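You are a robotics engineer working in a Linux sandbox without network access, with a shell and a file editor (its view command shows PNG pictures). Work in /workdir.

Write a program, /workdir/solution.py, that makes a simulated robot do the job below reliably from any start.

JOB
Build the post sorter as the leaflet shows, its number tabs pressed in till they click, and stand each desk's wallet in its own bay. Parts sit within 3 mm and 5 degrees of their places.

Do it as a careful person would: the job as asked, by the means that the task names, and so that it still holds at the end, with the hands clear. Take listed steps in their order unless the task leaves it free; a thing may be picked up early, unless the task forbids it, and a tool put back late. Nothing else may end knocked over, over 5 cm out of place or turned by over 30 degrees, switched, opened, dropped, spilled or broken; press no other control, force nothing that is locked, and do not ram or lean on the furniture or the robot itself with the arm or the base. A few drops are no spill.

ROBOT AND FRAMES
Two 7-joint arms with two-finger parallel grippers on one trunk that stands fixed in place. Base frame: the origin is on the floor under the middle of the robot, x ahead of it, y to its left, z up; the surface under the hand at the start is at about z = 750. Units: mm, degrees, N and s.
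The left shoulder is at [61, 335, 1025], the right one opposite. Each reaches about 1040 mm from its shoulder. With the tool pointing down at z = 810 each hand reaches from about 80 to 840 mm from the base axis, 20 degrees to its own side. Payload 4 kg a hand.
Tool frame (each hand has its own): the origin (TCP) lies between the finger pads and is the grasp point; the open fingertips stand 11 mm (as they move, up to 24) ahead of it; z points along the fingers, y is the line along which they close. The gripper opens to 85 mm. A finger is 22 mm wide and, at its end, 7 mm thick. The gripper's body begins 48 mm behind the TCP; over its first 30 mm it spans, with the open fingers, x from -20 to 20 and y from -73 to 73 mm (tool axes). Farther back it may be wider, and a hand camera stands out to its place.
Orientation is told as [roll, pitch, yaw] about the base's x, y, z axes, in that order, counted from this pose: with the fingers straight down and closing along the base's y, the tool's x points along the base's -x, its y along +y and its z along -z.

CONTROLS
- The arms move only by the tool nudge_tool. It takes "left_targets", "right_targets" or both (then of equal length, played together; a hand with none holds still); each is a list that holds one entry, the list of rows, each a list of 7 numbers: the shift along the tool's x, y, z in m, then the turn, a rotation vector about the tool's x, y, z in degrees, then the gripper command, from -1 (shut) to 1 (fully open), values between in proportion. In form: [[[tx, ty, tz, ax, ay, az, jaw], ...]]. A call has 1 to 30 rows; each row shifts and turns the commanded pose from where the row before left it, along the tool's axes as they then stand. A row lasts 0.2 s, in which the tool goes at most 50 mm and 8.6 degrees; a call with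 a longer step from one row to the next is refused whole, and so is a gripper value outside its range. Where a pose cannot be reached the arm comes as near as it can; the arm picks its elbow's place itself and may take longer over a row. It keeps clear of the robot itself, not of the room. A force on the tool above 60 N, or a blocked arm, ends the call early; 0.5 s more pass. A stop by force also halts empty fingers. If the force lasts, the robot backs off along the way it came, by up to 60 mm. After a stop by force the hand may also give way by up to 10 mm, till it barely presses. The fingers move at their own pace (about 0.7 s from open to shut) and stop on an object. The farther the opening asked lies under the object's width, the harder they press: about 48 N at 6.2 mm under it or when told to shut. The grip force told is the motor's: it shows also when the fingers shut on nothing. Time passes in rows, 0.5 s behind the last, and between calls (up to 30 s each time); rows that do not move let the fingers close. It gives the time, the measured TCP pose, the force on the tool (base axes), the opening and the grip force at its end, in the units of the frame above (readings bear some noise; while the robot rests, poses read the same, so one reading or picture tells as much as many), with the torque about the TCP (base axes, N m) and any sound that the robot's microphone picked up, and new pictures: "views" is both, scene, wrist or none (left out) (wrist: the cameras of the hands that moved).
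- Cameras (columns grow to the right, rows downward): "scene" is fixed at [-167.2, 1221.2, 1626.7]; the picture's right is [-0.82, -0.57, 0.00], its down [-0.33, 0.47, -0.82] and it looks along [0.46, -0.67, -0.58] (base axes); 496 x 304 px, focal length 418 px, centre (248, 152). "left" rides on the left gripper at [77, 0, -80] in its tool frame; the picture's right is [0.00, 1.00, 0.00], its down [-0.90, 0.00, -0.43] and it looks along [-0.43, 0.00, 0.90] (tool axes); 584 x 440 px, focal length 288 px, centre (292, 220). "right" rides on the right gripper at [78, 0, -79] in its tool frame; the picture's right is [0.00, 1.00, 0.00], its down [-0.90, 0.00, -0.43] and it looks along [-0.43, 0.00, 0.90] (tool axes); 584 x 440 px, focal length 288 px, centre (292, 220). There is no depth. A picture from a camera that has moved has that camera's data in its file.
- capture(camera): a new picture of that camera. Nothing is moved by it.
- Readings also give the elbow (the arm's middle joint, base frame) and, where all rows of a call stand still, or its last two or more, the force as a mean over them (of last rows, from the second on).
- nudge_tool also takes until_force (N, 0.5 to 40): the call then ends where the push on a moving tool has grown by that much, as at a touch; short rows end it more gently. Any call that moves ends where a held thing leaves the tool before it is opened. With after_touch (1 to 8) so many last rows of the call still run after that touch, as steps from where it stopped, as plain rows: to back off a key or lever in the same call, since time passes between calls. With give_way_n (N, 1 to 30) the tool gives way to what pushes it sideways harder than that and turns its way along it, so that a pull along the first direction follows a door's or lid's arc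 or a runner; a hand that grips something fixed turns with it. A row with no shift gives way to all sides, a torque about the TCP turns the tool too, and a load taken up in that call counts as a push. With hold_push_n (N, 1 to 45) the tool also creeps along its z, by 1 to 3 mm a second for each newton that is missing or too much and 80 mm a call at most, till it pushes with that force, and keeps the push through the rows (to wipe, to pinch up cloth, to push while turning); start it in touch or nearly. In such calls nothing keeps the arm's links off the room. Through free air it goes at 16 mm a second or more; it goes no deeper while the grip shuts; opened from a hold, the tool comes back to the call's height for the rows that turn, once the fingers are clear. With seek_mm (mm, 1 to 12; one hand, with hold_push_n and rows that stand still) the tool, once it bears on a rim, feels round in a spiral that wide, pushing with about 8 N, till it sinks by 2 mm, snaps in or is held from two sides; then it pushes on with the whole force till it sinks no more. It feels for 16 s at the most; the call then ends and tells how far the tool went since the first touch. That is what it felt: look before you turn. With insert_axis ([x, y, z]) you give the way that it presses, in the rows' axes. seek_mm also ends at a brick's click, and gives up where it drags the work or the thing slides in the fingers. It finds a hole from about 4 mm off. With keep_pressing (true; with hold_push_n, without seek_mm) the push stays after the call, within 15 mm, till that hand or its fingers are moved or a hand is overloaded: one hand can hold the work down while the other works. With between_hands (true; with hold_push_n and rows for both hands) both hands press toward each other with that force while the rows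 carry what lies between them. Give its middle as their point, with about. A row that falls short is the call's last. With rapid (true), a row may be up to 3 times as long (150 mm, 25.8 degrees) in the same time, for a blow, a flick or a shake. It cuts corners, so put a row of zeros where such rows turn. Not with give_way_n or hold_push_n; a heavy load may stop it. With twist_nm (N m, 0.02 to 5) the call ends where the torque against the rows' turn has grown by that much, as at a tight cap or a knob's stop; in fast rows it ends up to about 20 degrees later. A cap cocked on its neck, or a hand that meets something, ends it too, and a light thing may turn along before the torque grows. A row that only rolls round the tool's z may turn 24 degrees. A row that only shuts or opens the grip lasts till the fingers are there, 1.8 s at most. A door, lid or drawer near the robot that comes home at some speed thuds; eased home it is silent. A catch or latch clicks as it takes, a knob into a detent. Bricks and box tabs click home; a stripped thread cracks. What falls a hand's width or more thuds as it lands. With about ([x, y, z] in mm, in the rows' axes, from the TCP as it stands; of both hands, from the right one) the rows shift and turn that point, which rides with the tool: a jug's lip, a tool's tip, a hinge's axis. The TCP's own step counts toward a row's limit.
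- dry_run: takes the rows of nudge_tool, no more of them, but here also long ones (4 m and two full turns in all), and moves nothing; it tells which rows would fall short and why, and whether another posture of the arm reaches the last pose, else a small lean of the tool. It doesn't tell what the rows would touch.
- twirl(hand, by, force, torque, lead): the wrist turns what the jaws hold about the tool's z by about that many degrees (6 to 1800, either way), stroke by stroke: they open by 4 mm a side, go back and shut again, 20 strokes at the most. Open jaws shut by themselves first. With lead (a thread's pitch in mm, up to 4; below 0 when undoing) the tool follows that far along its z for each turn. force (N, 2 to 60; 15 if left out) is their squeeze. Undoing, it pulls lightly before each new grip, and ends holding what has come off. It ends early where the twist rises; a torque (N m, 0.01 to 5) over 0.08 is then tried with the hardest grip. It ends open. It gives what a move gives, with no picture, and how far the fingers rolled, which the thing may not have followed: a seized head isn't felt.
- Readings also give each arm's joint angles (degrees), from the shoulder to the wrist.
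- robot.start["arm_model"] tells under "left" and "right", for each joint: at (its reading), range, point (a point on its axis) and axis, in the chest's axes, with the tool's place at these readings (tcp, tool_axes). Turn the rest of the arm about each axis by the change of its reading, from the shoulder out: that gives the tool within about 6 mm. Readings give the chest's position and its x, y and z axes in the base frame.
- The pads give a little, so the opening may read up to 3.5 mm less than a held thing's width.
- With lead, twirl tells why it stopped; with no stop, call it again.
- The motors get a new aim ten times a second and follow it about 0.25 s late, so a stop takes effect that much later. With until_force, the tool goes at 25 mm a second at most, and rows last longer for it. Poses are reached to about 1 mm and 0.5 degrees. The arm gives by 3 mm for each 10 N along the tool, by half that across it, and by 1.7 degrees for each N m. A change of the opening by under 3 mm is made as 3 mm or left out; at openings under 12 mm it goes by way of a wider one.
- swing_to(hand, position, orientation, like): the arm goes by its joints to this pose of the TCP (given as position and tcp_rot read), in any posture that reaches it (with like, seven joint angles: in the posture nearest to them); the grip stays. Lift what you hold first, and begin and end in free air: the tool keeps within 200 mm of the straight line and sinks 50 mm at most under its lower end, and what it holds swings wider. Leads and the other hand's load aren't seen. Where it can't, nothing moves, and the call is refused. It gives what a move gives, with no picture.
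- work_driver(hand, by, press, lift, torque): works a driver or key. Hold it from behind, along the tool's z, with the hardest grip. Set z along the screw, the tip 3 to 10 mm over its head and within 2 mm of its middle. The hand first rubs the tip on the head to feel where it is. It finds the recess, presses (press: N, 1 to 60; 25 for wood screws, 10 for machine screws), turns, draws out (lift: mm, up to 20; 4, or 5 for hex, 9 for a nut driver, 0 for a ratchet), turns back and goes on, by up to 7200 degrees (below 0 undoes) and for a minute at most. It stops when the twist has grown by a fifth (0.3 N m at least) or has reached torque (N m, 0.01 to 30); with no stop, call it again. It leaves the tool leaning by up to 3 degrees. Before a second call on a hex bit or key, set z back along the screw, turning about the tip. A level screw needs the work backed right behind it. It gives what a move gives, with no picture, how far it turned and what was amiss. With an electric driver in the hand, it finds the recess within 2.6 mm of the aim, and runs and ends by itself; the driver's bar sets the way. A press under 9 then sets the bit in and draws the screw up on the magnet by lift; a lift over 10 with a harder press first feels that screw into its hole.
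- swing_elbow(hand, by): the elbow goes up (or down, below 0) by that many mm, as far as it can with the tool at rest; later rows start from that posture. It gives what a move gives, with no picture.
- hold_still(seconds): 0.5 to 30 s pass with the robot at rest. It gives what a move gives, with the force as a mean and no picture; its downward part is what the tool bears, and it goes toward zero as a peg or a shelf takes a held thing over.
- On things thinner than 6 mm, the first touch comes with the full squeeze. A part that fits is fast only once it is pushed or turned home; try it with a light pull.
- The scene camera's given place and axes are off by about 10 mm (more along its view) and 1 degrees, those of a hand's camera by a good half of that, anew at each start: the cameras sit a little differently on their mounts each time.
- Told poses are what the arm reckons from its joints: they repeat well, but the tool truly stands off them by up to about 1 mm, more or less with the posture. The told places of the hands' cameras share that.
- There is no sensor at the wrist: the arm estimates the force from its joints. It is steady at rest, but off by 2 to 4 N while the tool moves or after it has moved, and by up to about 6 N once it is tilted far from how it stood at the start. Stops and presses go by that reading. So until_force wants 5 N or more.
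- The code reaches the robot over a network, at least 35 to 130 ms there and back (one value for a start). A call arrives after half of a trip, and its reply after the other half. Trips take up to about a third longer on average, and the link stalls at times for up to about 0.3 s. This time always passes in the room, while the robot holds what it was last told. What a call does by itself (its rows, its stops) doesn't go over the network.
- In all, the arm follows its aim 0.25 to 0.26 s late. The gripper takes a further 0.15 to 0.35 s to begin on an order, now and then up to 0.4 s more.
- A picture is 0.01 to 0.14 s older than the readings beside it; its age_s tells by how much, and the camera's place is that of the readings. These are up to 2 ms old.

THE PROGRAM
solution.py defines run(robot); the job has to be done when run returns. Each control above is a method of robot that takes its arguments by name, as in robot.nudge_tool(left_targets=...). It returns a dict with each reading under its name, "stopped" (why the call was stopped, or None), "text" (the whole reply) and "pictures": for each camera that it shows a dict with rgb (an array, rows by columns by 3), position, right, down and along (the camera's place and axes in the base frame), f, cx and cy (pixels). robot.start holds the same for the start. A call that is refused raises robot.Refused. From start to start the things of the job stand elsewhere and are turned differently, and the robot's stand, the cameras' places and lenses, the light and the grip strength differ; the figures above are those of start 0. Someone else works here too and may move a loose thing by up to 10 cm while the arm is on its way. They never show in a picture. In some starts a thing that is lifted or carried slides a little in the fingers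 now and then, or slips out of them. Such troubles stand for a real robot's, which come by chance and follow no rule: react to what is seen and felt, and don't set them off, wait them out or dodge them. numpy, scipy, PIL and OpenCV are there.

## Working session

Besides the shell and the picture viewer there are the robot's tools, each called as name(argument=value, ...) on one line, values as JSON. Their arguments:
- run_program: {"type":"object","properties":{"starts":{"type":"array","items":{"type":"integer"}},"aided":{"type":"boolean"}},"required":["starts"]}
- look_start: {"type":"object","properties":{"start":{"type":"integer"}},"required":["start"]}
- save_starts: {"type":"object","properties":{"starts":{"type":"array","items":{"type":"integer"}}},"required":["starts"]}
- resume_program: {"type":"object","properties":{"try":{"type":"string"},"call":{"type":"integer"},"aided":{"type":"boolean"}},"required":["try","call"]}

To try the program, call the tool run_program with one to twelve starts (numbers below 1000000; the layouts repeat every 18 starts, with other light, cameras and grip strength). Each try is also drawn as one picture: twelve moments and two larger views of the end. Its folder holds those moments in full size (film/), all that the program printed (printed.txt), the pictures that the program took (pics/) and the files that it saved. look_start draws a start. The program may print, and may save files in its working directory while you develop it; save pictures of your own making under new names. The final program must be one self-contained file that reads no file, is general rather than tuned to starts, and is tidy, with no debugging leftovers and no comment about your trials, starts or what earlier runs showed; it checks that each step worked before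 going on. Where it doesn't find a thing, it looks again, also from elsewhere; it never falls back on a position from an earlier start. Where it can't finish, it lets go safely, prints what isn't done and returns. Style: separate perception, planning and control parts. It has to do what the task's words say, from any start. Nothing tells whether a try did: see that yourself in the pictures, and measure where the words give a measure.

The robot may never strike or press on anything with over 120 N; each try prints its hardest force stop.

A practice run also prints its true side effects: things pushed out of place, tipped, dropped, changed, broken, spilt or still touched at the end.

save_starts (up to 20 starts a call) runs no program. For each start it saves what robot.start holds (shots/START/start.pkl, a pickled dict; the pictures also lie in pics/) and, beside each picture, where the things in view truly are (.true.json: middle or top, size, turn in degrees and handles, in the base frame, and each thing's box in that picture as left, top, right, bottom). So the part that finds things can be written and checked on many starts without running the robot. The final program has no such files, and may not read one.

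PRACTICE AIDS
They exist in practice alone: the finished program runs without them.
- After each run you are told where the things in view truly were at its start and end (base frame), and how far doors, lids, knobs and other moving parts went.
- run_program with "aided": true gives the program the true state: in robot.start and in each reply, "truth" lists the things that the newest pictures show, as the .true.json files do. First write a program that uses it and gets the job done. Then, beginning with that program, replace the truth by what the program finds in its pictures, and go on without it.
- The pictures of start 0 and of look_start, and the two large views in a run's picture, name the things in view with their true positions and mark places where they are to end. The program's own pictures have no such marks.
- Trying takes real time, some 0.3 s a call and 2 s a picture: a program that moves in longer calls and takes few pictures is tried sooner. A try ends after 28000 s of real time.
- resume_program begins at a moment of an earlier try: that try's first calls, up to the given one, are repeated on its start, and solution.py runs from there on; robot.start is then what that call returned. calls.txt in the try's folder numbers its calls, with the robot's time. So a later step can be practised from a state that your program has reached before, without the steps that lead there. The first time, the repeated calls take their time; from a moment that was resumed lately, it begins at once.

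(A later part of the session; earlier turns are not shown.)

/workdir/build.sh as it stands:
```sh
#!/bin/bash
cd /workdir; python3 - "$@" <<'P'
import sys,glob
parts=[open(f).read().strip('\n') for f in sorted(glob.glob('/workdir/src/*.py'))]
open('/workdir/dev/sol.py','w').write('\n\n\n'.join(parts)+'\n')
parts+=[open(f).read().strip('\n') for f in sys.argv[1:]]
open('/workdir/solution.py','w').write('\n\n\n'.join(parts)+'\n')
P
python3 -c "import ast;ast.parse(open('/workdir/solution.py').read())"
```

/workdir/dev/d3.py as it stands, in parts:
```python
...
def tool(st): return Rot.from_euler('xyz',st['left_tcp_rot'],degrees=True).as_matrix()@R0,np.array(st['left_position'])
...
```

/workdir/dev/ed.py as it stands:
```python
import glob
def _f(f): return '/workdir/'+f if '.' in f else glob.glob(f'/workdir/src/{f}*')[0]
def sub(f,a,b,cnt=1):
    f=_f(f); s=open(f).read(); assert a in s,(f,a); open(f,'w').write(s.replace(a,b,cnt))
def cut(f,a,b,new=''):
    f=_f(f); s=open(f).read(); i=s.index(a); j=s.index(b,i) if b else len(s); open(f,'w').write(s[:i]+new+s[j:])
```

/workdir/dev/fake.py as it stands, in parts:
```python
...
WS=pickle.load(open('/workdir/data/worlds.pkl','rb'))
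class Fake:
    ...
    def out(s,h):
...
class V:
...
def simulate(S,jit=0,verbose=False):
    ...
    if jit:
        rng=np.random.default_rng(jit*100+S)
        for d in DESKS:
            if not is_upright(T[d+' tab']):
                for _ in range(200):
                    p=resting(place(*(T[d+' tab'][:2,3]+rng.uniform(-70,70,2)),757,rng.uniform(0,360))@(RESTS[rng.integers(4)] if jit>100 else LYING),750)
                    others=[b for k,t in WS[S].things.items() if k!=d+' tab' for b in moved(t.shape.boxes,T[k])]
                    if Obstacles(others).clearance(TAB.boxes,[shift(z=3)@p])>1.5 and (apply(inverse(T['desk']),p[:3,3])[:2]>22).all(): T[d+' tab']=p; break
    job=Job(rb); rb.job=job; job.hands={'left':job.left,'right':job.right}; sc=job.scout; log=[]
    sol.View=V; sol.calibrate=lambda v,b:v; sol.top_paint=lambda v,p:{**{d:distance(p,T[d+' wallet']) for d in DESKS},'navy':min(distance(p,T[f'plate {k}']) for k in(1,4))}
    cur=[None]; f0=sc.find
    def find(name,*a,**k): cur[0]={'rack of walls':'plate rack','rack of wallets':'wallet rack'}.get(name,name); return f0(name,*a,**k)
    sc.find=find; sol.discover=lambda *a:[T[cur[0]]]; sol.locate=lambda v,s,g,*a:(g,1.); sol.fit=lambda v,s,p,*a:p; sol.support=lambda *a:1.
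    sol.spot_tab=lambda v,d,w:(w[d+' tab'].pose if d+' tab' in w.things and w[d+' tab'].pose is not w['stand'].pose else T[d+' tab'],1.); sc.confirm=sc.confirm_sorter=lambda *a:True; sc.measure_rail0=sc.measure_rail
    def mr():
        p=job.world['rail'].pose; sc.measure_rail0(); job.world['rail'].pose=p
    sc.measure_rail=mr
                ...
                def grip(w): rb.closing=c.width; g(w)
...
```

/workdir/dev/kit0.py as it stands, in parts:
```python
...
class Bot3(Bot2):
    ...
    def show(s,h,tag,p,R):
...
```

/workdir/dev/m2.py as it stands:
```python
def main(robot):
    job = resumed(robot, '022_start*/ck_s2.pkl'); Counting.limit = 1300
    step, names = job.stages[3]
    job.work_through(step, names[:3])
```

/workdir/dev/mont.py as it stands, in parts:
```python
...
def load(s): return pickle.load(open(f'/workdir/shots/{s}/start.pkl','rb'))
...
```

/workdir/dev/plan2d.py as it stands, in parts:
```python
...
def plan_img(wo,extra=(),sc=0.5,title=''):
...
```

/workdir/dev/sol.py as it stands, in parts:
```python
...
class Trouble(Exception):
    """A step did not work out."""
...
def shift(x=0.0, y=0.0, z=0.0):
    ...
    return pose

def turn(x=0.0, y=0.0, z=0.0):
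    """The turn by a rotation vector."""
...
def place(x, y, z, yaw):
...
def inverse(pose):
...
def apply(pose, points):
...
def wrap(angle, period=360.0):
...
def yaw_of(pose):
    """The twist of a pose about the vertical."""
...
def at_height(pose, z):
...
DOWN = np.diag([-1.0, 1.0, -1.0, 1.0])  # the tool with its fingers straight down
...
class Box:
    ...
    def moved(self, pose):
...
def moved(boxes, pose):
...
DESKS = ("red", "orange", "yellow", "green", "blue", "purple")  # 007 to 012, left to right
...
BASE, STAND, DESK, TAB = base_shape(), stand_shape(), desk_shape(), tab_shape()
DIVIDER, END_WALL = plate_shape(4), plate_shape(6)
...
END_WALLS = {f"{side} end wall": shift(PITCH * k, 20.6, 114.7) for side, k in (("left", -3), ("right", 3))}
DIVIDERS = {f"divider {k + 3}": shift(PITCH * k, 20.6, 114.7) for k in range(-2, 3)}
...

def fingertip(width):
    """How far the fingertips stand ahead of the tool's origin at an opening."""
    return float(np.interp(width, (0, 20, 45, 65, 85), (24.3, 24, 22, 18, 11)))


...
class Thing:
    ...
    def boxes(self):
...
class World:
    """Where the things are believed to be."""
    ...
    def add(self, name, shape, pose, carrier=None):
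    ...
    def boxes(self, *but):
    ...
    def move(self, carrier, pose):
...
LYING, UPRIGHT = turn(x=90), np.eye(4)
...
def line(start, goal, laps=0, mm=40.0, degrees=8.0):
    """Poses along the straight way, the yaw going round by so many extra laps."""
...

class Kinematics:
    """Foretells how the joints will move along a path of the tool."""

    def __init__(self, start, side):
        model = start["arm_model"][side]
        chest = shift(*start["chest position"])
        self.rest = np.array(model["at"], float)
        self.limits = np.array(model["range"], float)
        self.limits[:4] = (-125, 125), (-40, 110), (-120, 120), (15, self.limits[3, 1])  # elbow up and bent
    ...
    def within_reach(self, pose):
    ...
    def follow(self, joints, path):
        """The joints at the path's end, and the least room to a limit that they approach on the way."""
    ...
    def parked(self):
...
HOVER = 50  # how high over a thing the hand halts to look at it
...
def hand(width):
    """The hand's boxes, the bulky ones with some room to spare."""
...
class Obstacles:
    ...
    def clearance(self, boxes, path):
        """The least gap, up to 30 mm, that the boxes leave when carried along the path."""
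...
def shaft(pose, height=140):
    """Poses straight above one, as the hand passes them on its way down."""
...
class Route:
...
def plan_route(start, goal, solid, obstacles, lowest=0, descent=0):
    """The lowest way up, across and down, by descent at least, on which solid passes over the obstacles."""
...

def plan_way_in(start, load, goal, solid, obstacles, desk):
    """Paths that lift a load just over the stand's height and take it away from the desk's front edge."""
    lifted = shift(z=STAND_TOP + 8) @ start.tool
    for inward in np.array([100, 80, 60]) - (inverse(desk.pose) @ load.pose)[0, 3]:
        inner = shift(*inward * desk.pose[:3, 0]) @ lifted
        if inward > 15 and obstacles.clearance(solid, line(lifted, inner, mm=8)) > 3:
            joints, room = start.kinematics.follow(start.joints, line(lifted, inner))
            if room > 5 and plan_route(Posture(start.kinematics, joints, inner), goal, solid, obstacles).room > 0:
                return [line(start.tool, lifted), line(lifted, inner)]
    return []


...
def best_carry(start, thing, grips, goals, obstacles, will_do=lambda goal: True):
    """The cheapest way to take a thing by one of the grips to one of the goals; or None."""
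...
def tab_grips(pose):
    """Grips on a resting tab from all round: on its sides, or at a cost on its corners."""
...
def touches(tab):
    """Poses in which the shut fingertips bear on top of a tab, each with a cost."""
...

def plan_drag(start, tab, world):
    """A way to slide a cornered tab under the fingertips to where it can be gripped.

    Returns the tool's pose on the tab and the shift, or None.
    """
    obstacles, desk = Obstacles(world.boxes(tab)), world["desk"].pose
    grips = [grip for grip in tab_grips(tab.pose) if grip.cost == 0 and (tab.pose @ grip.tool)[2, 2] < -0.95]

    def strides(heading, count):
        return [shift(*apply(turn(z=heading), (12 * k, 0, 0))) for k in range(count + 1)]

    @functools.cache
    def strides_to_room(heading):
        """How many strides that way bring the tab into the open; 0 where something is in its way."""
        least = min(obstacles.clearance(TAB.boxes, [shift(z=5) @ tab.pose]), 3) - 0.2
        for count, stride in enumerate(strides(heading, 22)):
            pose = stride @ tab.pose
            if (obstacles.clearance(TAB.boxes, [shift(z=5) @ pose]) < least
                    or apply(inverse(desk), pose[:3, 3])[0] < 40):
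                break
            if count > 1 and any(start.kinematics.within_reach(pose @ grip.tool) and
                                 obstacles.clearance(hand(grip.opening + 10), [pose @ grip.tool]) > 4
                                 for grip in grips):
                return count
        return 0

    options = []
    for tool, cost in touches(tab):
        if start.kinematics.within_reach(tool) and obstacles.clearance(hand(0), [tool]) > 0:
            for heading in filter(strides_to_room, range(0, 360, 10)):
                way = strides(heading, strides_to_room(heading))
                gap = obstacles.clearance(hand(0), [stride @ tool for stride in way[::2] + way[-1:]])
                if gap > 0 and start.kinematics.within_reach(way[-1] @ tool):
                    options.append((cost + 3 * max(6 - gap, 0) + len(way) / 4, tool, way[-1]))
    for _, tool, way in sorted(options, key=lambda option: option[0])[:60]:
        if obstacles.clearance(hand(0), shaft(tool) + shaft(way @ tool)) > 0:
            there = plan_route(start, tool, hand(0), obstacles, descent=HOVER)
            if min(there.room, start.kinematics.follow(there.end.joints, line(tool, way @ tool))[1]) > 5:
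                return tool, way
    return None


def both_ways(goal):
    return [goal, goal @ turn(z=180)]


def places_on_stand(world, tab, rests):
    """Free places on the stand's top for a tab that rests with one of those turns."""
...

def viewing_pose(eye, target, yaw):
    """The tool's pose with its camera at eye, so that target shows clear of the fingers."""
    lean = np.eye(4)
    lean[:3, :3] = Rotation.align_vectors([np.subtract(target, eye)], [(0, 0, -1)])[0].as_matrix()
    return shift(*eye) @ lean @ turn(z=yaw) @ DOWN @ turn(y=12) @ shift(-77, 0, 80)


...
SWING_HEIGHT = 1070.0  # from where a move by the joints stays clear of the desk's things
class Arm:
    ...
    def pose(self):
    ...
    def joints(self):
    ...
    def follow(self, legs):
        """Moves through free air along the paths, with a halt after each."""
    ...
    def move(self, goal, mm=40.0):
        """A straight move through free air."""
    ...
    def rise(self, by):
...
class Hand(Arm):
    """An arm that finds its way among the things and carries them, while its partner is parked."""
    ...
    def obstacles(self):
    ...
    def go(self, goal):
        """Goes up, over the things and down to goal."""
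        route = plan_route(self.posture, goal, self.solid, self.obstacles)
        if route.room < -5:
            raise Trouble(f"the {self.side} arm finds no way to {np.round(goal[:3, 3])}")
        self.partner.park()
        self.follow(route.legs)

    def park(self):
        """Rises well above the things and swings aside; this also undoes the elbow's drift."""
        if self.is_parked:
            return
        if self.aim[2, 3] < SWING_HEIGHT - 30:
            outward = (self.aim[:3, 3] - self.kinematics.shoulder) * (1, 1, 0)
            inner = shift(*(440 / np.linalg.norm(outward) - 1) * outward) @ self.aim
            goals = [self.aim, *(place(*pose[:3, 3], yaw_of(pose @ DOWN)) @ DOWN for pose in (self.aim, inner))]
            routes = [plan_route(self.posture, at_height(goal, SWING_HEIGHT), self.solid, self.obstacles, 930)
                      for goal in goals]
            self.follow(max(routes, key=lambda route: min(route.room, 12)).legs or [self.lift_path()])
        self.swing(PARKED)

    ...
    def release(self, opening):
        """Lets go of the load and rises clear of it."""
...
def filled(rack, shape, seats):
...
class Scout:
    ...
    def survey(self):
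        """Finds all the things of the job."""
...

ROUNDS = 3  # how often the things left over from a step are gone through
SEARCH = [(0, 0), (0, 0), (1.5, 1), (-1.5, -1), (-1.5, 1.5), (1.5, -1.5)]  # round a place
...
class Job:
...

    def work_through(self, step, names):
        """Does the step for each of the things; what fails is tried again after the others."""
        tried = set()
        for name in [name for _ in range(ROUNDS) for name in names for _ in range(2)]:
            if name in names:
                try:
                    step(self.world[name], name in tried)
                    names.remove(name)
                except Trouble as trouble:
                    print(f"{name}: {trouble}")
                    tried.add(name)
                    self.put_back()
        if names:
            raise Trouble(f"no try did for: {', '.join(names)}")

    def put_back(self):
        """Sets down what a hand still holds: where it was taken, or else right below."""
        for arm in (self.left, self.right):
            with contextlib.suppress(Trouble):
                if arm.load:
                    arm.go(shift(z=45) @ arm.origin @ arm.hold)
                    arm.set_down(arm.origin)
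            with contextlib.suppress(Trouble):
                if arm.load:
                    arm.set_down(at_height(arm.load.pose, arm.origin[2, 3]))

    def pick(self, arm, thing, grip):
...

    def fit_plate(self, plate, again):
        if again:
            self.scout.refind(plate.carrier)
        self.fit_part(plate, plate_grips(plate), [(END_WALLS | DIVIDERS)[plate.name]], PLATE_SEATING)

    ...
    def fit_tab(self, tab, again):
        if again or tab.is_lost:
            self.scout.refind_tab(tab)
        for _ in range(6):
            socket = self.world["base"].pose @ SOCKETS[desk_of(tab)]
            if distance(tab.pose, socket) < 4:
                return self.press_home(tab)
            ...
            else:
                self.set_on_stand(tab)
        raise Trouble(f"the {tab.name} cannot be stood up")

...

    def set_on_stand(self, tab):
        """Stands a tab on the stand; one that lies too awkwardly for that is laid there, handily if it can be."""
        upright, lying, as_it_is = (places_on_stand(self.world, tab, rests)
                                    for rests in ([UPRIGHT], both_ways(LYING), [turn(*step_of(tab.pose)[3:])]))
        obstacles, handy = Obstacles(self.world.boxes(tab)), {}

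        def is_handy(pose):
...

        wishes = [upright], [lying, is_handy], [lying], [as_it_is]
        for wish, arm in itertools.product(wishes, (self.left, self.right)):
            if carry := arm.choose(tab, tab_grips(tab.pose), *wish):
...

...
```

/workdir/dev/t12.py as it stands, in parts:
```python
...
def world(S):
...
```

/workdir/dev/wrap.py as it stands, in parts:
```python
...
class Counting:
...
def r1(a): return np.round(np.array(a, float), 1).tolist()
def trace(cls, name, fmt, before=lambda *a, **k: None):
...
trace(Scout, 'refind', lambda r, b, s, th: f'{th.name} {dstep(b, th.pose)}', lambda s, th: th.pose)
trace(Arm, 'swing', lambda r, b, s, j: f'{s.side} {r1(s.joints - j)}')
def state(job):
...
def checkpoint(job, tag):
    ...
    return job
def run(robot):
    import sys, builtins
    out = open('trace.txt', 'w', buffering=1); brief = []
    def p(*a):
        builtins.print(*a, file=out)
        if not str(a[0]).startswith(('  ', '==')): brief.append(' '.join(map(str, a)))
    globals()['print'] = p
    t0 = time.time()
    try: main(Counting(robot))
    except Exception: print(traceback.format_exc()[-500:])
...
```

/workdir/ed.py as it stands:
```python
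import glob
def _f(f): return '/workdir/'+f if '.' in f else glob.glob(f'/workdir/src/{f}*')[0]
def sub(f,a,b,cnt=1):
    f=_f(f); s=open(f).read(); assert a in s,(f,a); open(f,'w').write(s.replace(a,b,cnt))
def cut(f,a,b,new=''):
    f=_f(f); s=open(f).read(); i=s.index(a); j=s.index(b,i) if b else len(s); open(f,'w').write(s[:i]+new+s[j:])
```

```bash
cd /workdir && cat > /tmp/e6.py <<'E'
from ed import *
sub('40','''            routes = [plan_route(self.posture, at_height(goal, SWING_HEIGHT), self.solid, self.obstacles, 930)
                      for goal in goals]''','''            routes = [plan_route(self.posture, at_height(goal, SWING_HEIGHT), self.solid, self.obstacles, lowest)
                      for lowest in (930, 0) for goal in goals]''')
cut('50','        tried = set()','        if names:','''        failures = dict.fromkeys(names, 0)
        for name in [name for _ in range(ROUNDS) for name in names for _ in range(TRIES)]:
            if name in names:
                try:
                    step(self.world[name], failures[name])
                    names.remove(name)
                except Trouble as trouble:
                    print(f"{name}: {trouble}")
                    failures[name] += 1
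                    self.put_back()
''')
sub('50','ROUNDS = 3 ','TRIES = 3  # at one thing before the next has its turn\nROUNDS = 3 ')
sub('50',', again):',', failures):',9)
sub('50','if again','if failures',9)
sub('50','self.set_on_stand(tab)','self.set_on_stand(tab, anyhow=failures >= TRIES or not is_lying(tab.pose))')
sub('50','def set_on_stand(self, tab):','def set_on_stand(self, tab, anyhow):')
sub('50','"""Stands a tab on the stand; one that lies too awkwardly for that is laid there, handily if it can be."""','"""Stands a tab on the stand; one that lies too awkwardly for that is laid there, handily or anyhow."""')
sub('50','wishes = [upright], [lying, is_handy], [lying], [as_it_is]','wishes = [[upright], [lying, is_handy]] + anyhow * [[lying], [as_it_is]]')
sub('10','def fingertip(width):','''def is_lying(tab_pose):
    return abs(tab_pose[2, 1]) > 0.995


def fingertip(width):''')
cut('32','''            if count > 1 and any(''','''                return count''','''            if count > 1 and is_in_the_open(pose):
''')
sub('32','''    def strides(heading, count):''','''    def is_in_the_open(pose):
        return any(start.kinematics.within_reach(pose @ grip.tool)
                   and obstacles.clearance(hand(grip.opening + 10), [pose @ grip.tool]) > 4 for grip in grips)

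    def strides(heading, count):''')
sub('32','''    for tool, cost in touches(tab):''','''    for tool, cost in [] if is_in_the_open(tab.pose) else touches(tab):''')
E
python3 /tmp/e6.py; ./build.sh dev/wrap.py dev/m2.py; cd dev; cat > t50.py <<'E'
from fake import *
import sol
pr=sol.plan_route; go=sol.Hand.go; ch=sol.Hand.choose
def c(self,thing,grips,goals,*a):
    r=ch(self,thing,grips,goals,*a)
    if r and thing.name=='red tab':
        ob=Obstacles(self.world.boxes(thing)); there=pr(self.posture,thing.pose@r.grip.tool,hand(r.grip.opening),ob,descent=50)
        rt=pr(there.end,r.goal@r.grip.tool,hand(r.grip.width)+moved(thing.shape.boxes,inverse(r.grip.tool)),ob)
        print('plan',self.joints.round(),there.room,[len(l) for l in there.legs],there.end.joints.round(),rt.room,[len(l) for l in rt.legs],rt.end.joints.round())
    return r
def g(self,goal):
    r=pr(self.posture,goal,self.solid,self.obstacles)
    if r.room<0: print('actual',self.joints.round(),r.room,[len(l) for l in r.legs],self.aim[:3,3],goal[:3,3])
    return go(self,goal)
sol.Hand.go=g; sol.Hand.choose=c
print(simulate(13,101)[:100])
E
OMP_NUM_THREADS=1 python3 t50.py | head -30
```

```text
plan [-44.  18.   0.  75.   0.  87.   0.] 4.752977467924065 [0, 18, 2] [   9.   40.   -6.  140. -126.   32.    4.] 4.55144161966393 [8, 21, 8] [  70.   71.  -13.   60.   49.   96. -149.]
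actual [   4.   41.  -14.  140. -132.   28.   11.] -136.33665274971094 [8, 21, 7] [378.32  96.01 778.05] [364.44 -79.32 801.99]
plan [-44.  18.   0.  75.   0.  87.   0.] 4.752977467924065 [0, 18, 2] [   9.   40.   -6.  140. -126.   32.    4.] 4.55144161966393 [8, 21, 8] [  70.   71.  -13.   60.   49.   96. -149.]
actual [   4.   41.  -14.  140. -132.   28.   11.] -136.33665274971094 [8, 21, 7] [378.32  96.01 778.05] [364.44 -79.32 801.99]
plan [-44.  18.   0.  75.   0.  87.   0.] 4.752977467924065 [0, 18, 2] [   9.   40.   -6.  140. -126.   32.    4.] 4.55144161966393 [8, 21, 8] [  70.   71.  -13.   60.   49.   96. -149.]
actual [   4.   41.  -14.  140. -132.   28.   11.] -136.33665274971094 [8, 21, 7] [378.32  96.01 778.05] [364.44 -79.32 801.99]
plan [ 65.  10.  16. 119.   9.  44. -55.] 19.26332499519769 [0, 13, 2] [ 36.  37.  -2. 113.   2.  29.  32.] 39.36494991790652 [1, 8, 1] [55. 49. -2. 82.  2. 49. 19.]
plan [-44.  18.   0.  75.   0.  87.   0.] 8.953781146115688 [0, 46, 2] [  8.  59. -49. 126. 165.  29.  66.] 8.374380216847403 [2, 53, 2] [  94.   70.   48.   69.   -6.   75. -115.]
plan [  92.   64.   42.   69.    2.   78. -118.] 39.43689636270513 [0, 13, 2] [ 30.  48.  -0.  98. -49.  49. -47.] 15.30307814049435 [7, 14, 7] [  86.   71.   24.   60.   20.   86. -133.]
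plan [  87.   67.   26.   61.   20.   89. -130.] 15.718004950633286 [6, 21, 7] [ 49.  42.  -4.  93.   4.  45. -19.] 15.173968359677055 [2, 8, 2] [ 35.  28.   2. 126.  -2.  25. -22.]
13/101 t=652 cpu=63 swings=12 worst=5 redLt35(g1.5) !!red the left arm finds no redLt35(g1.5) !!red 
```

```bash
cd /workdir && cat > /tmp/e7.py <<'E'
from ed import *
sub('32','def plan_way_in','''def plan_detour(start, goal, solid, obstacles):
    """A route on which the fingers first turn straight down, which takes the wrist away from its dead point."""
    first = plan_route(start, straightened(shift(z=HOVER) @ start.tool), solid, obstacles)
    second = plan_route(first.end, goal, solid, obstacles)
    return Route(first.legs + second.legs, second.end, min(first.room, second.room))


def plan_way_in''')
sub('30','class Kinematics:','''def straightened(tool):
    return place(*tool[:3, 3], yaw_of(tool @ DOWN)) @ DOWN


class Kinematics:''')
sub('40','''*(place(*pose[:3, 3], yaw_of(pose @ DOWN)) @ DOWN for pose in (self.aim, inner))]''','straightened(self.aim), straightened(inner)]')
sub('40','''        route = plan_route(self.posture, goal, self.solid, self.obstacles)
        if route.room < -5:
''','''        wish = self.posture, goal, self.solid, self.obstacles
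        route = plan_route(*wish)
        if route.room < 0:
            route = max(route, plan_detour(*wish), key=lambda route: route.room)
        if route.room < -5:
''')
sub('32','''    first = plan_route(start, straightened(shift(z=HOVER) @ start.tool), solid, obstacles)
''','''    first = plan_route(start, straightened(at_height(start.tool, 930)), solid, obstacles)
''')
sub('32','''    return Route(first.legs + second.legs, second.end, min(first.room, second.room))''','''    return Route(first.legs + second.legs, second.end,
                 min(first.room, second.room, obstacles.clearance(solid, [first.end.tool]) - 14))''')
E
python3 /tmp/e7.py; ./build.sh dev/wrap.py dev/m2.py; cd dev;  OMP_NUM_THREADS=1 timeout 570 python3 fake.py 101 0 2 13 15 2>&1 | cut -c1-400 | head -30;  OMP_NUM_THREADS=1 timeout 470 python3 fake.py 102 2>&1 | cut -c1-300 | grep -E '!!|STOP|array|Err' | head -30
```

```text
 0/101 t=579 cpu=44 swings=10 worst=6 redt24(g1.5)[c18] red orat45[c11] ora yelL yelRLt35(g1.5) yelt45 yel greLt12(g2.5)[c13] greRLt45 gret45 gre blu purRLt12(g0.3) purt35 pur |
 2/101 t=826 cpu=87 swings=5 worst=6 red oraLt24 oraL oraL oraLt35(g1.5)[c8] orat35 ora !!ora the orange tab cannot yelt45[c8] yel greLt24 greLt12 greLt24 greLt12 greLt12 greLt12 !!gre the green tab cannot  greLt12 greLt12 greLt12 greLt12 greLt35(g1.5)[c8] gret35 !!gre the green tab cannot  gre bluLt24 bluLt45 blut45 blu pur |
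13/101 t=652 cpu=60 swings=12 worst=5 redLt35(g1.5) !!red the left arm finds no redLt35(g1.5) !!red the left arm finds no redLt35(g1.5) !!red the left arm finds no oraLt35(g1.5) orat35(g2.4) ora yel(g0.2) greLt55[c13] gret35(g1.3) gre bluLt45 blut35(g2.2) blu pur redL redLt45[c8] redt35(g2.4) red |
15/101 t=599 cpu=155 swings=8 worst=3 redRLt55 redLt12 redt45 red oraLt12(g2.1) oraLt45 oraRt35 ora yelt35 yel greLt55[c8] gret45 gre blu purRL(g1.6) purt35 pur |
 2/102 t=714 cpu=64 swings=7 worst=2 ('left', array([305., 197., 870.]), array([  28.,   66.,   74.,  127.,  -58.,  115., -157.]))redRLt24(g0.3)[c18] redL redL redL redL redL !!red the red tab cannot be redL redLt35(g1.5)[c8] redt35 red oraLt12 oraLt45[c8] orat35 ora yelt24 yel gret12 gre blut35 blu
 3/102 t=388 cpu=43 swings=8 worst=3 redLt12 redt35 red !!ora there is no way to ta !!ora there is no way to ta !!ora there is no way to ta yelt35 yel gret45 gre blu purDRAGr48 pur !!ora there is no way to ta !!ora there is no way to ta !!ora there is no way to ta !!ora there is no way to ta !!ora t
 8/102 t=451 cpu=39 swings=5 worst=8 !!red there is no way to ta !!red there is no way to ta !!red there is no way to ta oraLt35 oraLt45 orat35 ora yel gret35 gre blut45 blu purt45 pur red |
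 9/102 t=367 cpu=28 swings=3 worst=7 !!red there is no way to ta !!red there is no way to ta !!red there is no way to ta ora yelt35 yel gre bluLt45 blut35 blu purLt45 purt35 pur !!red there is no way to ta !!red there is no way to ta !!red there is no way to ta !!red there is no way to ta !!red ther
```

```bash
cd /workdir && cat > /tmp/e8.py <<'E'
from ed import *
cut('50','        obstacles, handy =','        for wish, arm in','''        start, obstacles = self.left.kinematics.parked(), Obstacles(self.world.boxes(tab))
        wishes = [[upright], [lying, leads_to(upright, start, obstacles, 4)]]
        if anyhow:
            wishes += [[lying], [as_it_is, leads_to(upright + lying, start, obstacles, 25)], [as_it_is]]
''')
sub('32','def viewing_pose','''def leads_to(goals, start, obstacles, most):
    """A test for a tab's pose: whether a carry that costs less than most takes it from there to a goal."""
    known = {}

    def test(pose):
        if pose.tobytes() not in known:
            grips = [grip for grip in tab_grips(pose) if grip.cost < most]
            carry = best_carry(start, Thing("tab", TAB, pose), grips, goals, obstacles)
            known[pose.tobytes()] = carry is not None and carry.cost < most
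        return known[pose.tobytes()]

    return test


def viewing_pose''')
E
python3 /tmp/e8.py; ./build.sh dev/wrap.py dev/m2.py; cd dev; cat plan2d.py | head -20; OMP_NUM_THREADS=1 timeout 570 python3 fake.py 101 2 6 2>&1 | cut -c1-400 | head -30
```

```text
from t import *
def plan_img(wo,extra=(),sc=0.5,title=''):
    im=np.full((int(700*sc),int(1300*sc),3),255,np.uint8)
    def px(P): return np.c_[(900-P[:,1])*sc,(850-P[:,0])*sc].astype(np.int32)
    col={'red':(0,0,255),'orange':(0,140,255),'yellow':(0,210,210),'green':(0,160,0),'blue':(255,0,0),'purple':(200,0,160)}
    for th in wo.things.values():
        c=col.get(th.name.split()[0],(90,90,90))
        for b in th.boxes:
            h=cv2.convexHull(px(apply(b.pose,b.half*CORNERS)))
            if 'tab' in th.name: cv2.fillConvexPoly(im,h,c)
            else: cv2.polylines(im,[h],True,c,1)
    for b in extra: cv2.polylines(im,[cv2.convexHull(px(apply(b.pose,b.half*CORNERS)))],True,(0,0,0),1)
    cv2.putText(im,title,(5,20),0,.7,(0,0,0),2); cv2.rectangle(im,(0,0),im.shape[1::-1],(0,0,0))
    return im
if __name__=='__main__':
    WS=pickle.load(open('/workdir/data/worlds.pkl','rb'))
    show([plan_img(WS[S],title=str(S)) for S in range(18)],3)
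 2/101 t=527 cpu=39 swings=4 worst=3 ('left', array([304., 262., 830.]), array([-32.,  22., -31., 142., -23.,  18., -72.]))red oraLt24 oraLt35(g1.5) orat35 ora yelt45[c8] yel greLt24 greLt35(g0.8) gret35 gre bluLt24 bluLt45 blut45 blu pur |
 6/101 t=654 cpu=116 swings=9 worst=5 redt35 red oraLt24 oraLt35(g1.5)[c8] oraL orat35 ora yelt45 yel greLt45 greLt12 gret45 gre bluDRAGl108 bluLt45 bluRt35 blu purt35 pur |
```

```bash
cd /workdir/dev && sed -i "s/job=Job(rb); rb.job=job/job=simulate.job=Job(rb); rb.job=job/" fake.py && cat > t52.py <<'E'
from fake import *
from plan2d import plan_img
from multiprocessing import Pool
def one(a):
    S,j=map(int,a.split('/')); s=simulate(S,j); w=simulate.job.world; n=simulate.job.stages[3][1]
    print(a,n,[w[k].pose[:3].round(2).tolist() for k in n]); pickle.dump({k:(next(n for n,s in vars(sol).items() if s is t.shape),t.pose) for k,t in w.things.items()},open(f'/tmp/w{S}_{j}.pkl','wb'))
    return plan_img(w,sc=1,title=a)[50:650,500:1200]
show(Pool(2).map(one,sys.argv[1:]),2)
E
OMP_NUM_THREADS=1 python3 t52.py 3/102 9/102 | head
```

```text
9/102 ['red tab'] [[[-0.96, 0.0, -0.26, 788.61], [-0.26, -0.0, 0.96, -26.24], [0.0, 1.0, 0.0, 757.0]]]
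3/102 ['orange tab'] [[[-0.83, 0.56, 0.0, 661.6], [0.56, 0.83, 0.0, -152.4], [0.0, 0.0, -1.0, 760.5]]]
```

View /workdir/v/a.png

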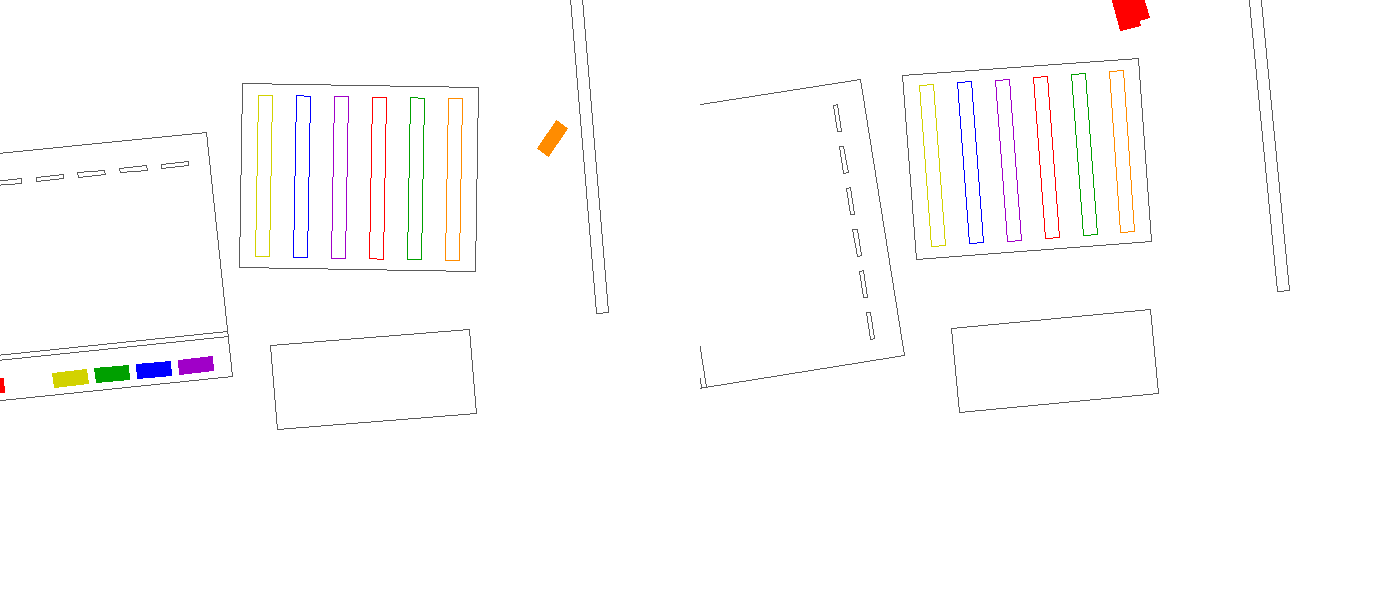

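```bash
cd /workdir && grep -A2 -H "did not shut\|met something" runs/02[0-2]_start*/trace.txt | cut -c6-140 | head -60; grep -H "confirm.*False" runs/022_start*/trace.txt | grep -v "0.0, 0.0, 0.0, 0.0, 0.0, 0.0" | cut -c6-140 | head -30
```

```text
021_start19/trace.txt:purple tab: the fingers did not shut on the purple tab
021_start19/trace.txt-  451 confirm purple tab False [-6.2, 0.0, 5.5, 0.0, 24.0, 0.0] sup 0.76
021_start19/trace.txt-  457 confirm purple tab True [0.2, 0.0, 0.3, 0.0, 0.7, 0.0] sup 0.93

022_start28/trace.txt:red tab: the fingers did not shut on the red tab
022_start28/trace.txt-  251 confirm red tab False [-49.2, 0.0, 77.5, -0.0, 15.6, 0.0] sup 0.85
022_start28/trace.txt-red tab: there is no way to take the red tab

022_start30/trace.txt:purple tab: the fingers did not shut on the purple tab
022_start30/trace.txt-  525 confirm yellow tab False [0.0, 0.0, 0.0, 0.0, 0.0, 0.0] sup 0.00
022_start30/trace.txt-  533 confirm yellow tab True [-0.0, 0.0, 0.4, -0.0, -0.1, -0.0] sup 0.90

022_start32/trace.txt:orange tab: the fingers did not shut on the orange tab
022_start32/trace.txt-  285 confirm orange tab False [-68.2, 0.0, -17.6, 0.0, 4.7, 0.0] sup 0.85
022_start32/trace.txt-  290 confirm orange tab True [0.3, 0.0, -0.1, 0.0, -0.9, -0.0] sup 0.86
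022_start24/trace.txt:  427 confirm blue tab False [-78.8, 0.0, 69.9, 0.0, -0.7, -0.0] sup 0.78
022_start24/trace.txt:  440 confirm blue tab False [-40.2, 0.0, 38.8, 0.0, -1.8, -0.0] sup 0.86
022_start24/trace.txt:  454 confirm blue tab False [-7.7, 0.0, 9.9, -0.0, -1.7, -0.0] sup 0.68
022_start26/trace.txt:  360 confirm blue tab False [-4.3, 0.0, -2.7, 0.0, -69.8, -0.0] sup 0.75
022_start26/trace.txt:  420 confirm purple tab False [-7.1, 0.0, -5.8, 0.0, -90.5, -0.0] sup 0.88
022_start27/trace.txt:  583 confirm red tab False [-89.7, 0.0, 91.6, 0.0, -15.4, -0.0] sup 0.74
022_start27/trace.txt:  596 confirm red tab False [-15.2, 0.0, 38.3, 0.0, 3.3, 0.0] sup 0.89
022_start28/trace.txt:  251 confirm red tab False [-49.2, 0.0, 77.5, -0.0, 15.6, 0.0] sup 0.85
022_start29/trace.txt:  474 confirm blue tab False [-0.2, -12.0, -13.5, 90.0, -1.7, -1.7] sup 0.81
022_start31/trace.txt:  257 confirm red tab False [16.9, 0.0, -55.3, -0.0, -5.2, -0.0] sup 0.90
022_start32/trace.txt:  285 confirm orange tab False [-68.2, 0.0, -17.6, 0.0, 4.7, 0.0] sup 0.85
022_start32/trace.txt:  347 confirm yellow tab False [-11.3, 0.0, 1.0, 0.0, -3.7, -0.0] sup 0.95
022_start34/trace.txt:  396 confirm green tab False [82.5, 0.0, 10.2, 0.0, -0.9, -0.0] sup 0.68
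```

```bash
cd /workdir/dev && cat > t53.py <<'E'
from fake import *
from plan2d import plan_img
from multiprocessing import Pool
def world(S):
    w=World()
    for k,t in WS[S].things.items():
        if 'tab' not in k and not k.startswith('plate ') and k!='rail': w.add(k,t.shape,t.pose)
    for k,s in (END_WALLS|DIVIDERS).items(): w.add(k,DIVIDER,w['base'].pose@s)
    w['desk'].shape=DESK
    return w
def one(S):
    st=pickle.load(open(f'/workdir/shots/{S}/start.pkl','rb')); K=[Kinematics(st,h).parked() for h in('left','right')]; rng=np.random.default_rng(S); out=[]
    for d in DESKS:
        p0=WS[S][d+' tab'].pose
        if not is_lying(p0): continue
        for k in range(int(sys.argv[1])):
            w=world(S); ob=Obstacles(w.boxes())
            for _ in range(300):
                p=shift(*apply(turn(z=rng.uniform(0,360)),(rng.uniform(40,100),0,0)))@p0@turn(y=rng.uniform(-20,20))
                if ob.clearance(TAB.boxes,[shift(z=5)@p])>2 and (apply(inverse(w['desk'].pose),p[:3,3])[:2]>22).all(): break
            else: continue
            tab=w.add('red tab',TAB,p); goals=places_on_stand(w,tab,[LYING]); g=tab_grips(p)
            r='c' if any(best_carry(k,tab,g,goals,ob) for k in K) else 'd' if any(plan_drag(k,tab,w) for k in K[::-1]) else 'X'
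            out.append((S,d,r,p))
    return out
if __name__=='__main__':
    R=sum(Pool(2).map(one,range(18),1),[]); pickle.dump(R,open('/tmp/moves.pkl','wb'))
    print({k:sum(r[2]==k for r in R) for k in 'cdX'})
    ims=[]
    for S in sorted({r[0] for r in R if r[2]=='X'}):
        w=world(S)
        for i,r in enumerate(R):
            if r[0]==S: w.add({'c':'green','d':'blue','X':'red'}[r[2]]+f' tab{i}',TAB,r[3])
        ims.append(plan_img(w,sc=.6,title=str(S))[:390,280:720])
    show(ims,4)
E
time OMP_NUM_THREADS=1 timeout 570 python3 t53.py 6 | head
```

```text
{'c': 596, 'd': 27, 'X': 13}
real	2m14.596s
user	4m17.575s
sys	0m2.953s
```

View /workdir/v/a.png

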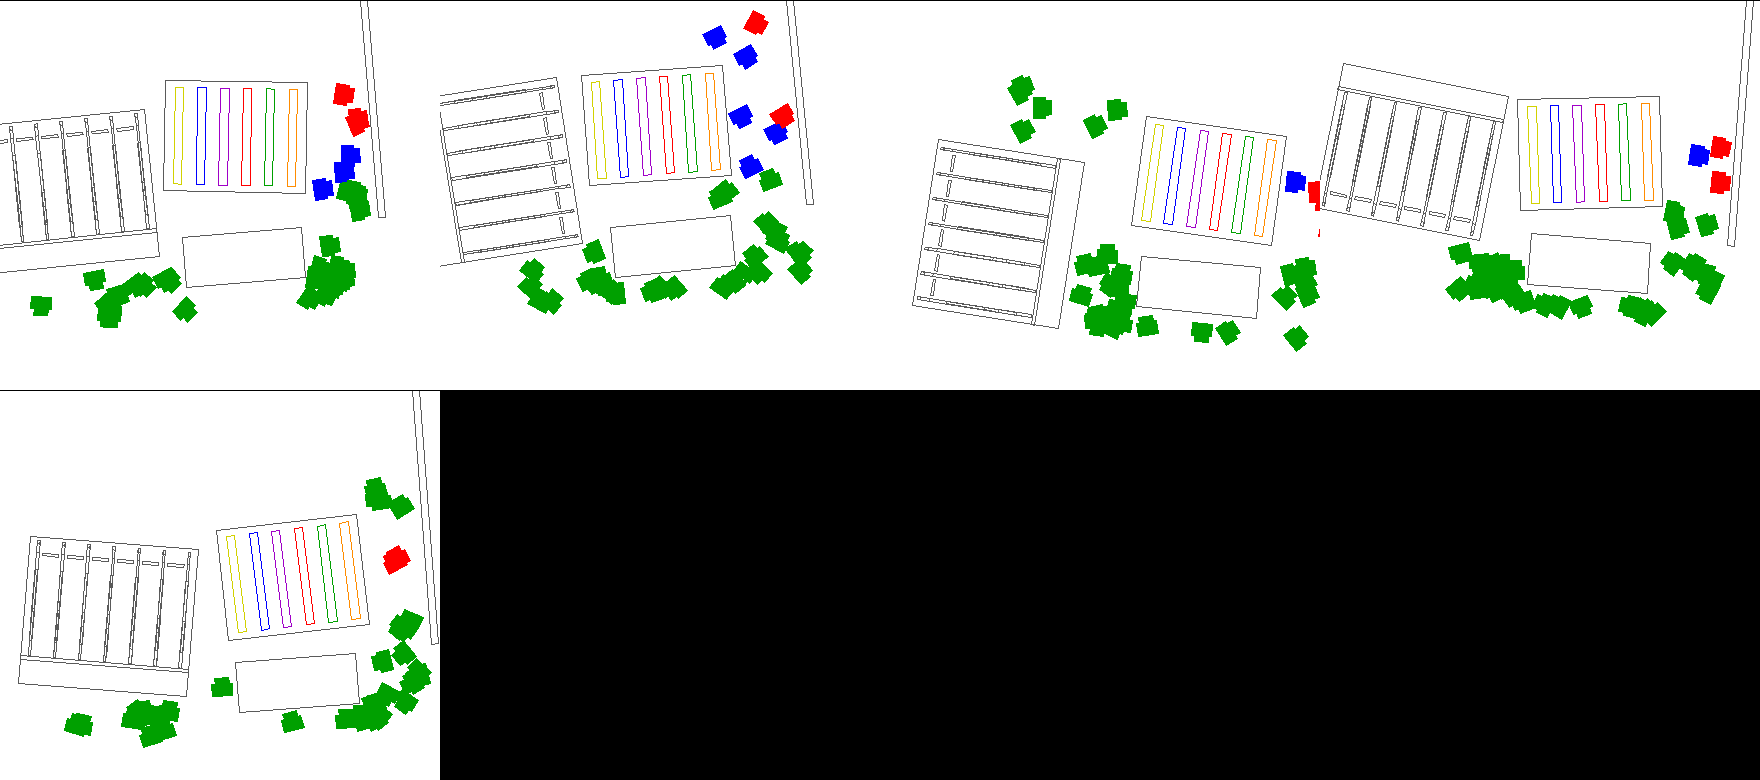

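```bash
cd /workdir && cat > /tmp/e9.py <<'E'
from ed import *
cut('32','def plan_drag','def both_ways','''def plan_drag(start, tab, world):
    """A way to slide a cornered tab to where it can be gripped, or else to where an upright hand gets at it.

    Returns the tool's pose on the tab and the shift, or None.
    """
    grips = [(grip.tool, grip.opening + 10) for grip in tab_grips(tab.pose)
             if grip.cost == 0 and (tab.pose @ grip.tool)[2, 2] < -0.95]
    top = shift(*tab.pose[:3, 3]) @ turn(z=yaw_of(world["desk"].pose)) @ shift(z=7 + fingertip(0))
    pokes = [(inverse(tab.pose) @ top @ turn(z=yaw) @ DOWN, 0) for yaw in range(0, 360, 45)]
    return plan_slide(start, tab, world, grips) or plan_slide(start, tab, world, pokes)


def plan_slide(start, tab, world, holds):
    """A way to slide a tab under the fingertips till there is room for one of the holds (tool, opening)."""
    obstacles, desk, kinematics = Obstacles(world.boxes(tab)), world["desk"].pose, start.kinematics

    def has_room(pose):
        return any(kinematics.within_reach(pose @ tool) and obstacles.clearance(hand(opening), [pose @ tool]) > 4
                   and obstacles.clearance(hand(opening), shaft(pose @ tool)) > 2 for tool, opening in holds)

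    def strides(heading, count):
        return [shift(*apply(turn(z=yaw_of(desk) + heading), (12 * k, 0, 0))) for k in range(count + 1)]

    @functools.cache
    def strides_to_room(heading):
        """How many strides that way it takes; 0 where something is in the tab's way."""
        least = min(obstacles.clearance(TAB.boxes, [shift(z=5) @ tab.pose]), 3) - 0.2
        for count, stride in enumerate(strides(heading, 24)):
            pose = stride @ tab.pose
            if (obstacles.clearance(TAB.boxes, [shift(z=5) @ pose]) < least
                    or apply(inverse(desk), pose[:3, 3])[0] < 40):
                break
            if count > 1 and has_room(pose):
                return count
        return 0

    options = []
    for tool, cost in [] if has_room(tab.pose) else touches(tab):
        if kinematics.within_reach(tool) and obstacles.clearance(hand(0), [tool]) > 0:
            for heading in filter(strides_to_room, range(0, 360, 10)):
                way = strides(heading, strides_to_room(heading))
                gap = obstacles.clearance(hand(0), [stride @ tool for stride in way[::2] + way[-1:]])
                if gap > 0 and kinematics.within_reach(way[-1] @ tool):
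                    options.append((cost + 3 * max(6 - gap, 0) + len(way) / 4, tool, way[-1]))
    ways = ((tool, way) for _, tool, way in sorted(options, key=lambda option: option[0])
            if obstacles.clearance(hand(0), shaft(tool) + shaft(way @ tool)) > 0)
    for tool, way in itertools.islice(ways, 60):
        there = plan_route(start, tool, hand(0), obstacles, descent=HOVER)
        if min(there.room, kinematics.follow(there.end.joints, line(tool, way @ tool))[1]) > 5:
            return tool, way
    return None


''')
E
python3 /tmp/e9.py; ./build.sh dev/wrap.py dev/m2.py; cd dev; cat > t54.py <<'E'
from t53 import *
def two(r):
    S,d,_,p=r; st=pickle.load(open(f'/workdir/shots/{S}/start.pkl','rb')); K=[Kinematics(st,h).parked() for h in('left','right')]
    w=world(S); ob=Obstacles(w.boxes()); tab=w.add('red tab',TAB,p); s=f'{S} {_} {apply(inverse(w["desk"].pose),p[:3,3]).round()[:2]}'; t0=time.time()
    for i in range(4):
        goals=places_on_stand(w,tab,[LYING]); g=tab_grips(tab.pose)
        if any(best_carry(k,tab,g,goals,ob) for k in K): s+=' carry'; break
        dr=plan_drag(K[1],tab,w) or plan_drag(K[0],tab,w)
        if not dr: s+=' X'; break
        tab.pose=dr[1]@tab.pose; s+=f' drag{dr[1][:2,3].round()} lean {np.degrees(np.arccos(-dr[0][2,2])):.0f}'
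    return s+f' {time.time()-t0:.0f}s'
R=[r for r in pickle.load(open('/tmp/moves.pkl','rb')) if r[2] in sys.argv[1]]
for s in Pool(2).imap(two,R): print(s)
E
OMP_NUM_THREADS=1 timeout 570 python3 t54.py Xd | head -42
```

```text
0 d [299.  38.] drag[-192.   13.] lean 27 carry 4s
0 d [243.  37.] drag[-55.  24.] lean 37 carry 3s
0 d [228.  93.] drag[-84.   6.] lean 4 carry 5s
0 d [323.  93.] drag[120.  -8.] lean 4 carry 4s
0 d [239.  55.] drag[-108.    8.] lean 22 carry 4s
1 d [283.  32.] drag[-168.   11.] lean 42 carry 2s
1 d [319.  35.] drag[-227.  -25.] lean 27 carry 2s
2 d [295.  93.] drag[-115.  -33.] lean 0 carry 3s
2 d [227.  88.] drag[-104.  -29.] lean 18 carry 4s
3 X [315.  30.] X 3s
3 X [306.  31.] X 3s
3 X [358.  50.] X 3s
3 d [229.  61.] drag[-48.  -4.] lean 37 carry 3s
3 d [255.  48.] drag[-81.  22.] lean 42 carry 2s
3 d [203.  98.] drag[-36.   3.] lean 9 carry 6s
7 d [272.  99.] drag[-47. -10.] lean 18 carry 3s
7 d [295.  91.] drag[-59. -12.] lean 4 carry 3s
9 d [308. 102.] drag[-108.  -10.] lean 10 carry 2s
9 X [459.  64.] X 2s
9 d [276.  46.] drag[-179.  -17.] lean 35 carry 2s
9 d [444. 132.] drag[ 15. 191.] lean 37 carry 2s
9 X [303.  32.] X 3s
9 d [407.  84.] drag[-227.  -22.] lean 13 carry 1s
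9 d [217.  92.] drag[-23.   6.] lean 9 carry 7s
10 d [377.  51.] drag[75. 37.] lean 18 carry 5s
10 d [411.  38.] drag[77. 57.] lean 27 carry 3s
10 d [295.  91.] drag[84. -6.] lean 4 carry 5s
13 X [255.  36.] X 4s
13 d [290.  95.] drag[ 92. -26.] lean 4 carry 2s
13 X [220.  32.] X 4s
13 X [276.  56.] X 4s
13 X [264.  42.] X 4s
14 X [310.  34.] X 5s
14 d [294.  69.] drag[108.  -8.] lean 4 carry 4s
14 X [252.  30.] X 4s
15 X [292.  50.] X 4s
15 X [286.  57.] X 4s
16 d [271.  97.] drag[-24.  -1.] lean 9 carry 3s
16 d [314.  87.] drag[-72.  -2.] lean 10 carry 2s
17 d [256.  69.] drag[-95.  11.] lean 4 carry 3s
```

```bash
cd /workdir && cat > /tmp/e10.py <<'E'
from ed import *
cut('32','def plan_drag','    def strides(heading','''def plan_drag(start, tab, world):
    """A way to slide a cornered tab under the fingertips to where it can be gripped.

    Returns the tool's pose on the tab and the shift, or None.
    """
    obstacles, desk, kinematics = Obstacles(world.boxes(tab)), world["desk"].pose, start.kinematics
    grips = [grip for grip in tab_grips(tab.pose) if grip.cost == 0 and (tab.pose @ grip.tool)[2, 2] < -0.95]

    def has_room(pose):
        return any(kinematics.within_reach(pose @ grip.tool)
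                   and obstacles.clearance(hand(grip.opening + 10), [pose @ grip.tool]) > 4
                   and obstacles.clearance(hand(grip.opening), shaft(pose @ grip.tool)) > 2 for grip in grips)

''')
cut('50','def run(robot):','','''def run(robot):
    job = Job(robot)
    try:
        job.do()
    except Trouble as trouble:
        print(f"Stopped, as {trouble}.")
    finally:
        job.finish()
''')
cut('50','    def work_through','        failures = dict','''    def do(self):
        """Takes the leaflet's steps in turn. Tabs that the wallets in their rack shut in come last."""
        self.scout.survey()
        for step, names in [*self.stages, self.stages[3]]:
            self.work_through(step, names)

    def finish(self):
        """Leaves the hands empty and clear, and tells what is not done."""
        self.put_back()
        for arm in (self.left, self.right):
            with contextlib.suppress(Trouble):
                arm.park()
        left_over = [name for _, names in self.stages for name in names]
        print(f"Not in place: {', '.join(left_over)}." if left_over else "The sorter is built and filled.")

    def work_through(self, step, names):
        """Does the step for each of the things and strikes them off; what fails gets further turns."""
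''')
cut('50','''        if names:
            raise Trouble(f"no try''','\n    def put_back','')
E
python3 /tmp/e10.py; cat > dev/m1.py <<'E'
def main(robot):
    Counting.limit = 2400
    job = Job(robot); job.scout.survey(); checkpoint(job, 'survey')
    for k, (step, names) in enumerate([*job.stages, job.stages[3]]):
        job.work_through(step, names)
        checkpoint(job, f's{k}')
    job.finish()
E
cat > dev/m3.py <<'E'
def main(robot):
    Counting.limit = 2600
    job = Job(robot); job.scout.survey(); checkpoint(job, 'survey'); rng = np.random.default_rng(int(robot.start['left_position'][0] * 10)); arm = job.left
    def let_fall(tab, carry, seating):
        job.pick(arm, tab, carry.grip)
        arm.rise(rng.uniform(25, 110))
        for _ in range(50):
            goal = shift(*rng.uniform(-55, 55, 2)) @ arm.aim @ turn(*rng.uniform(-15, 15, 2))
            if arm.obstacles.clearance(arm.solid, line(arm.aim, goal, mm=5)) > 6 and (inverse(job.world['desk'].pose) @ goal)[0, 3] > 65:
                arm.move(goal); break
        arm.release(40); tab.is_lost = True
        print(f'== fell {tab.name} t={arm.reading["time"]:.0f}'); raise StopIteration
    job.mount = let_fall
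    for k in range(40):
        if arm.reading['time'] > 2000: break
        name = f'{DESKS[k // 4 % 6]} tab'
        try: job.work_through(job.fit_tab, [name]); print('FAILED', name)
        except StopIteration: pass
E
python3 - <<'E'
from ed import *
sub('dev/wrap.py',"trace(Arm, 'swing'","""trace(Scout, 'refind_tab', lambda r, b, s, th: f'{th.name} at {r1(th.pose[:3,3])} up {np.round(th.pose[2,:3],2)}')
_study = study_tab
def study_tab(views, *a):
    r = _study(views, *a); print(f'  {Counting.n} study {len(views)} views score {r[1]:.2f}'); return r
trace(Arm, 'swing'""")
E
./build.sh dev/wrap.py dev/m3.py
```

```text
(no output)
```

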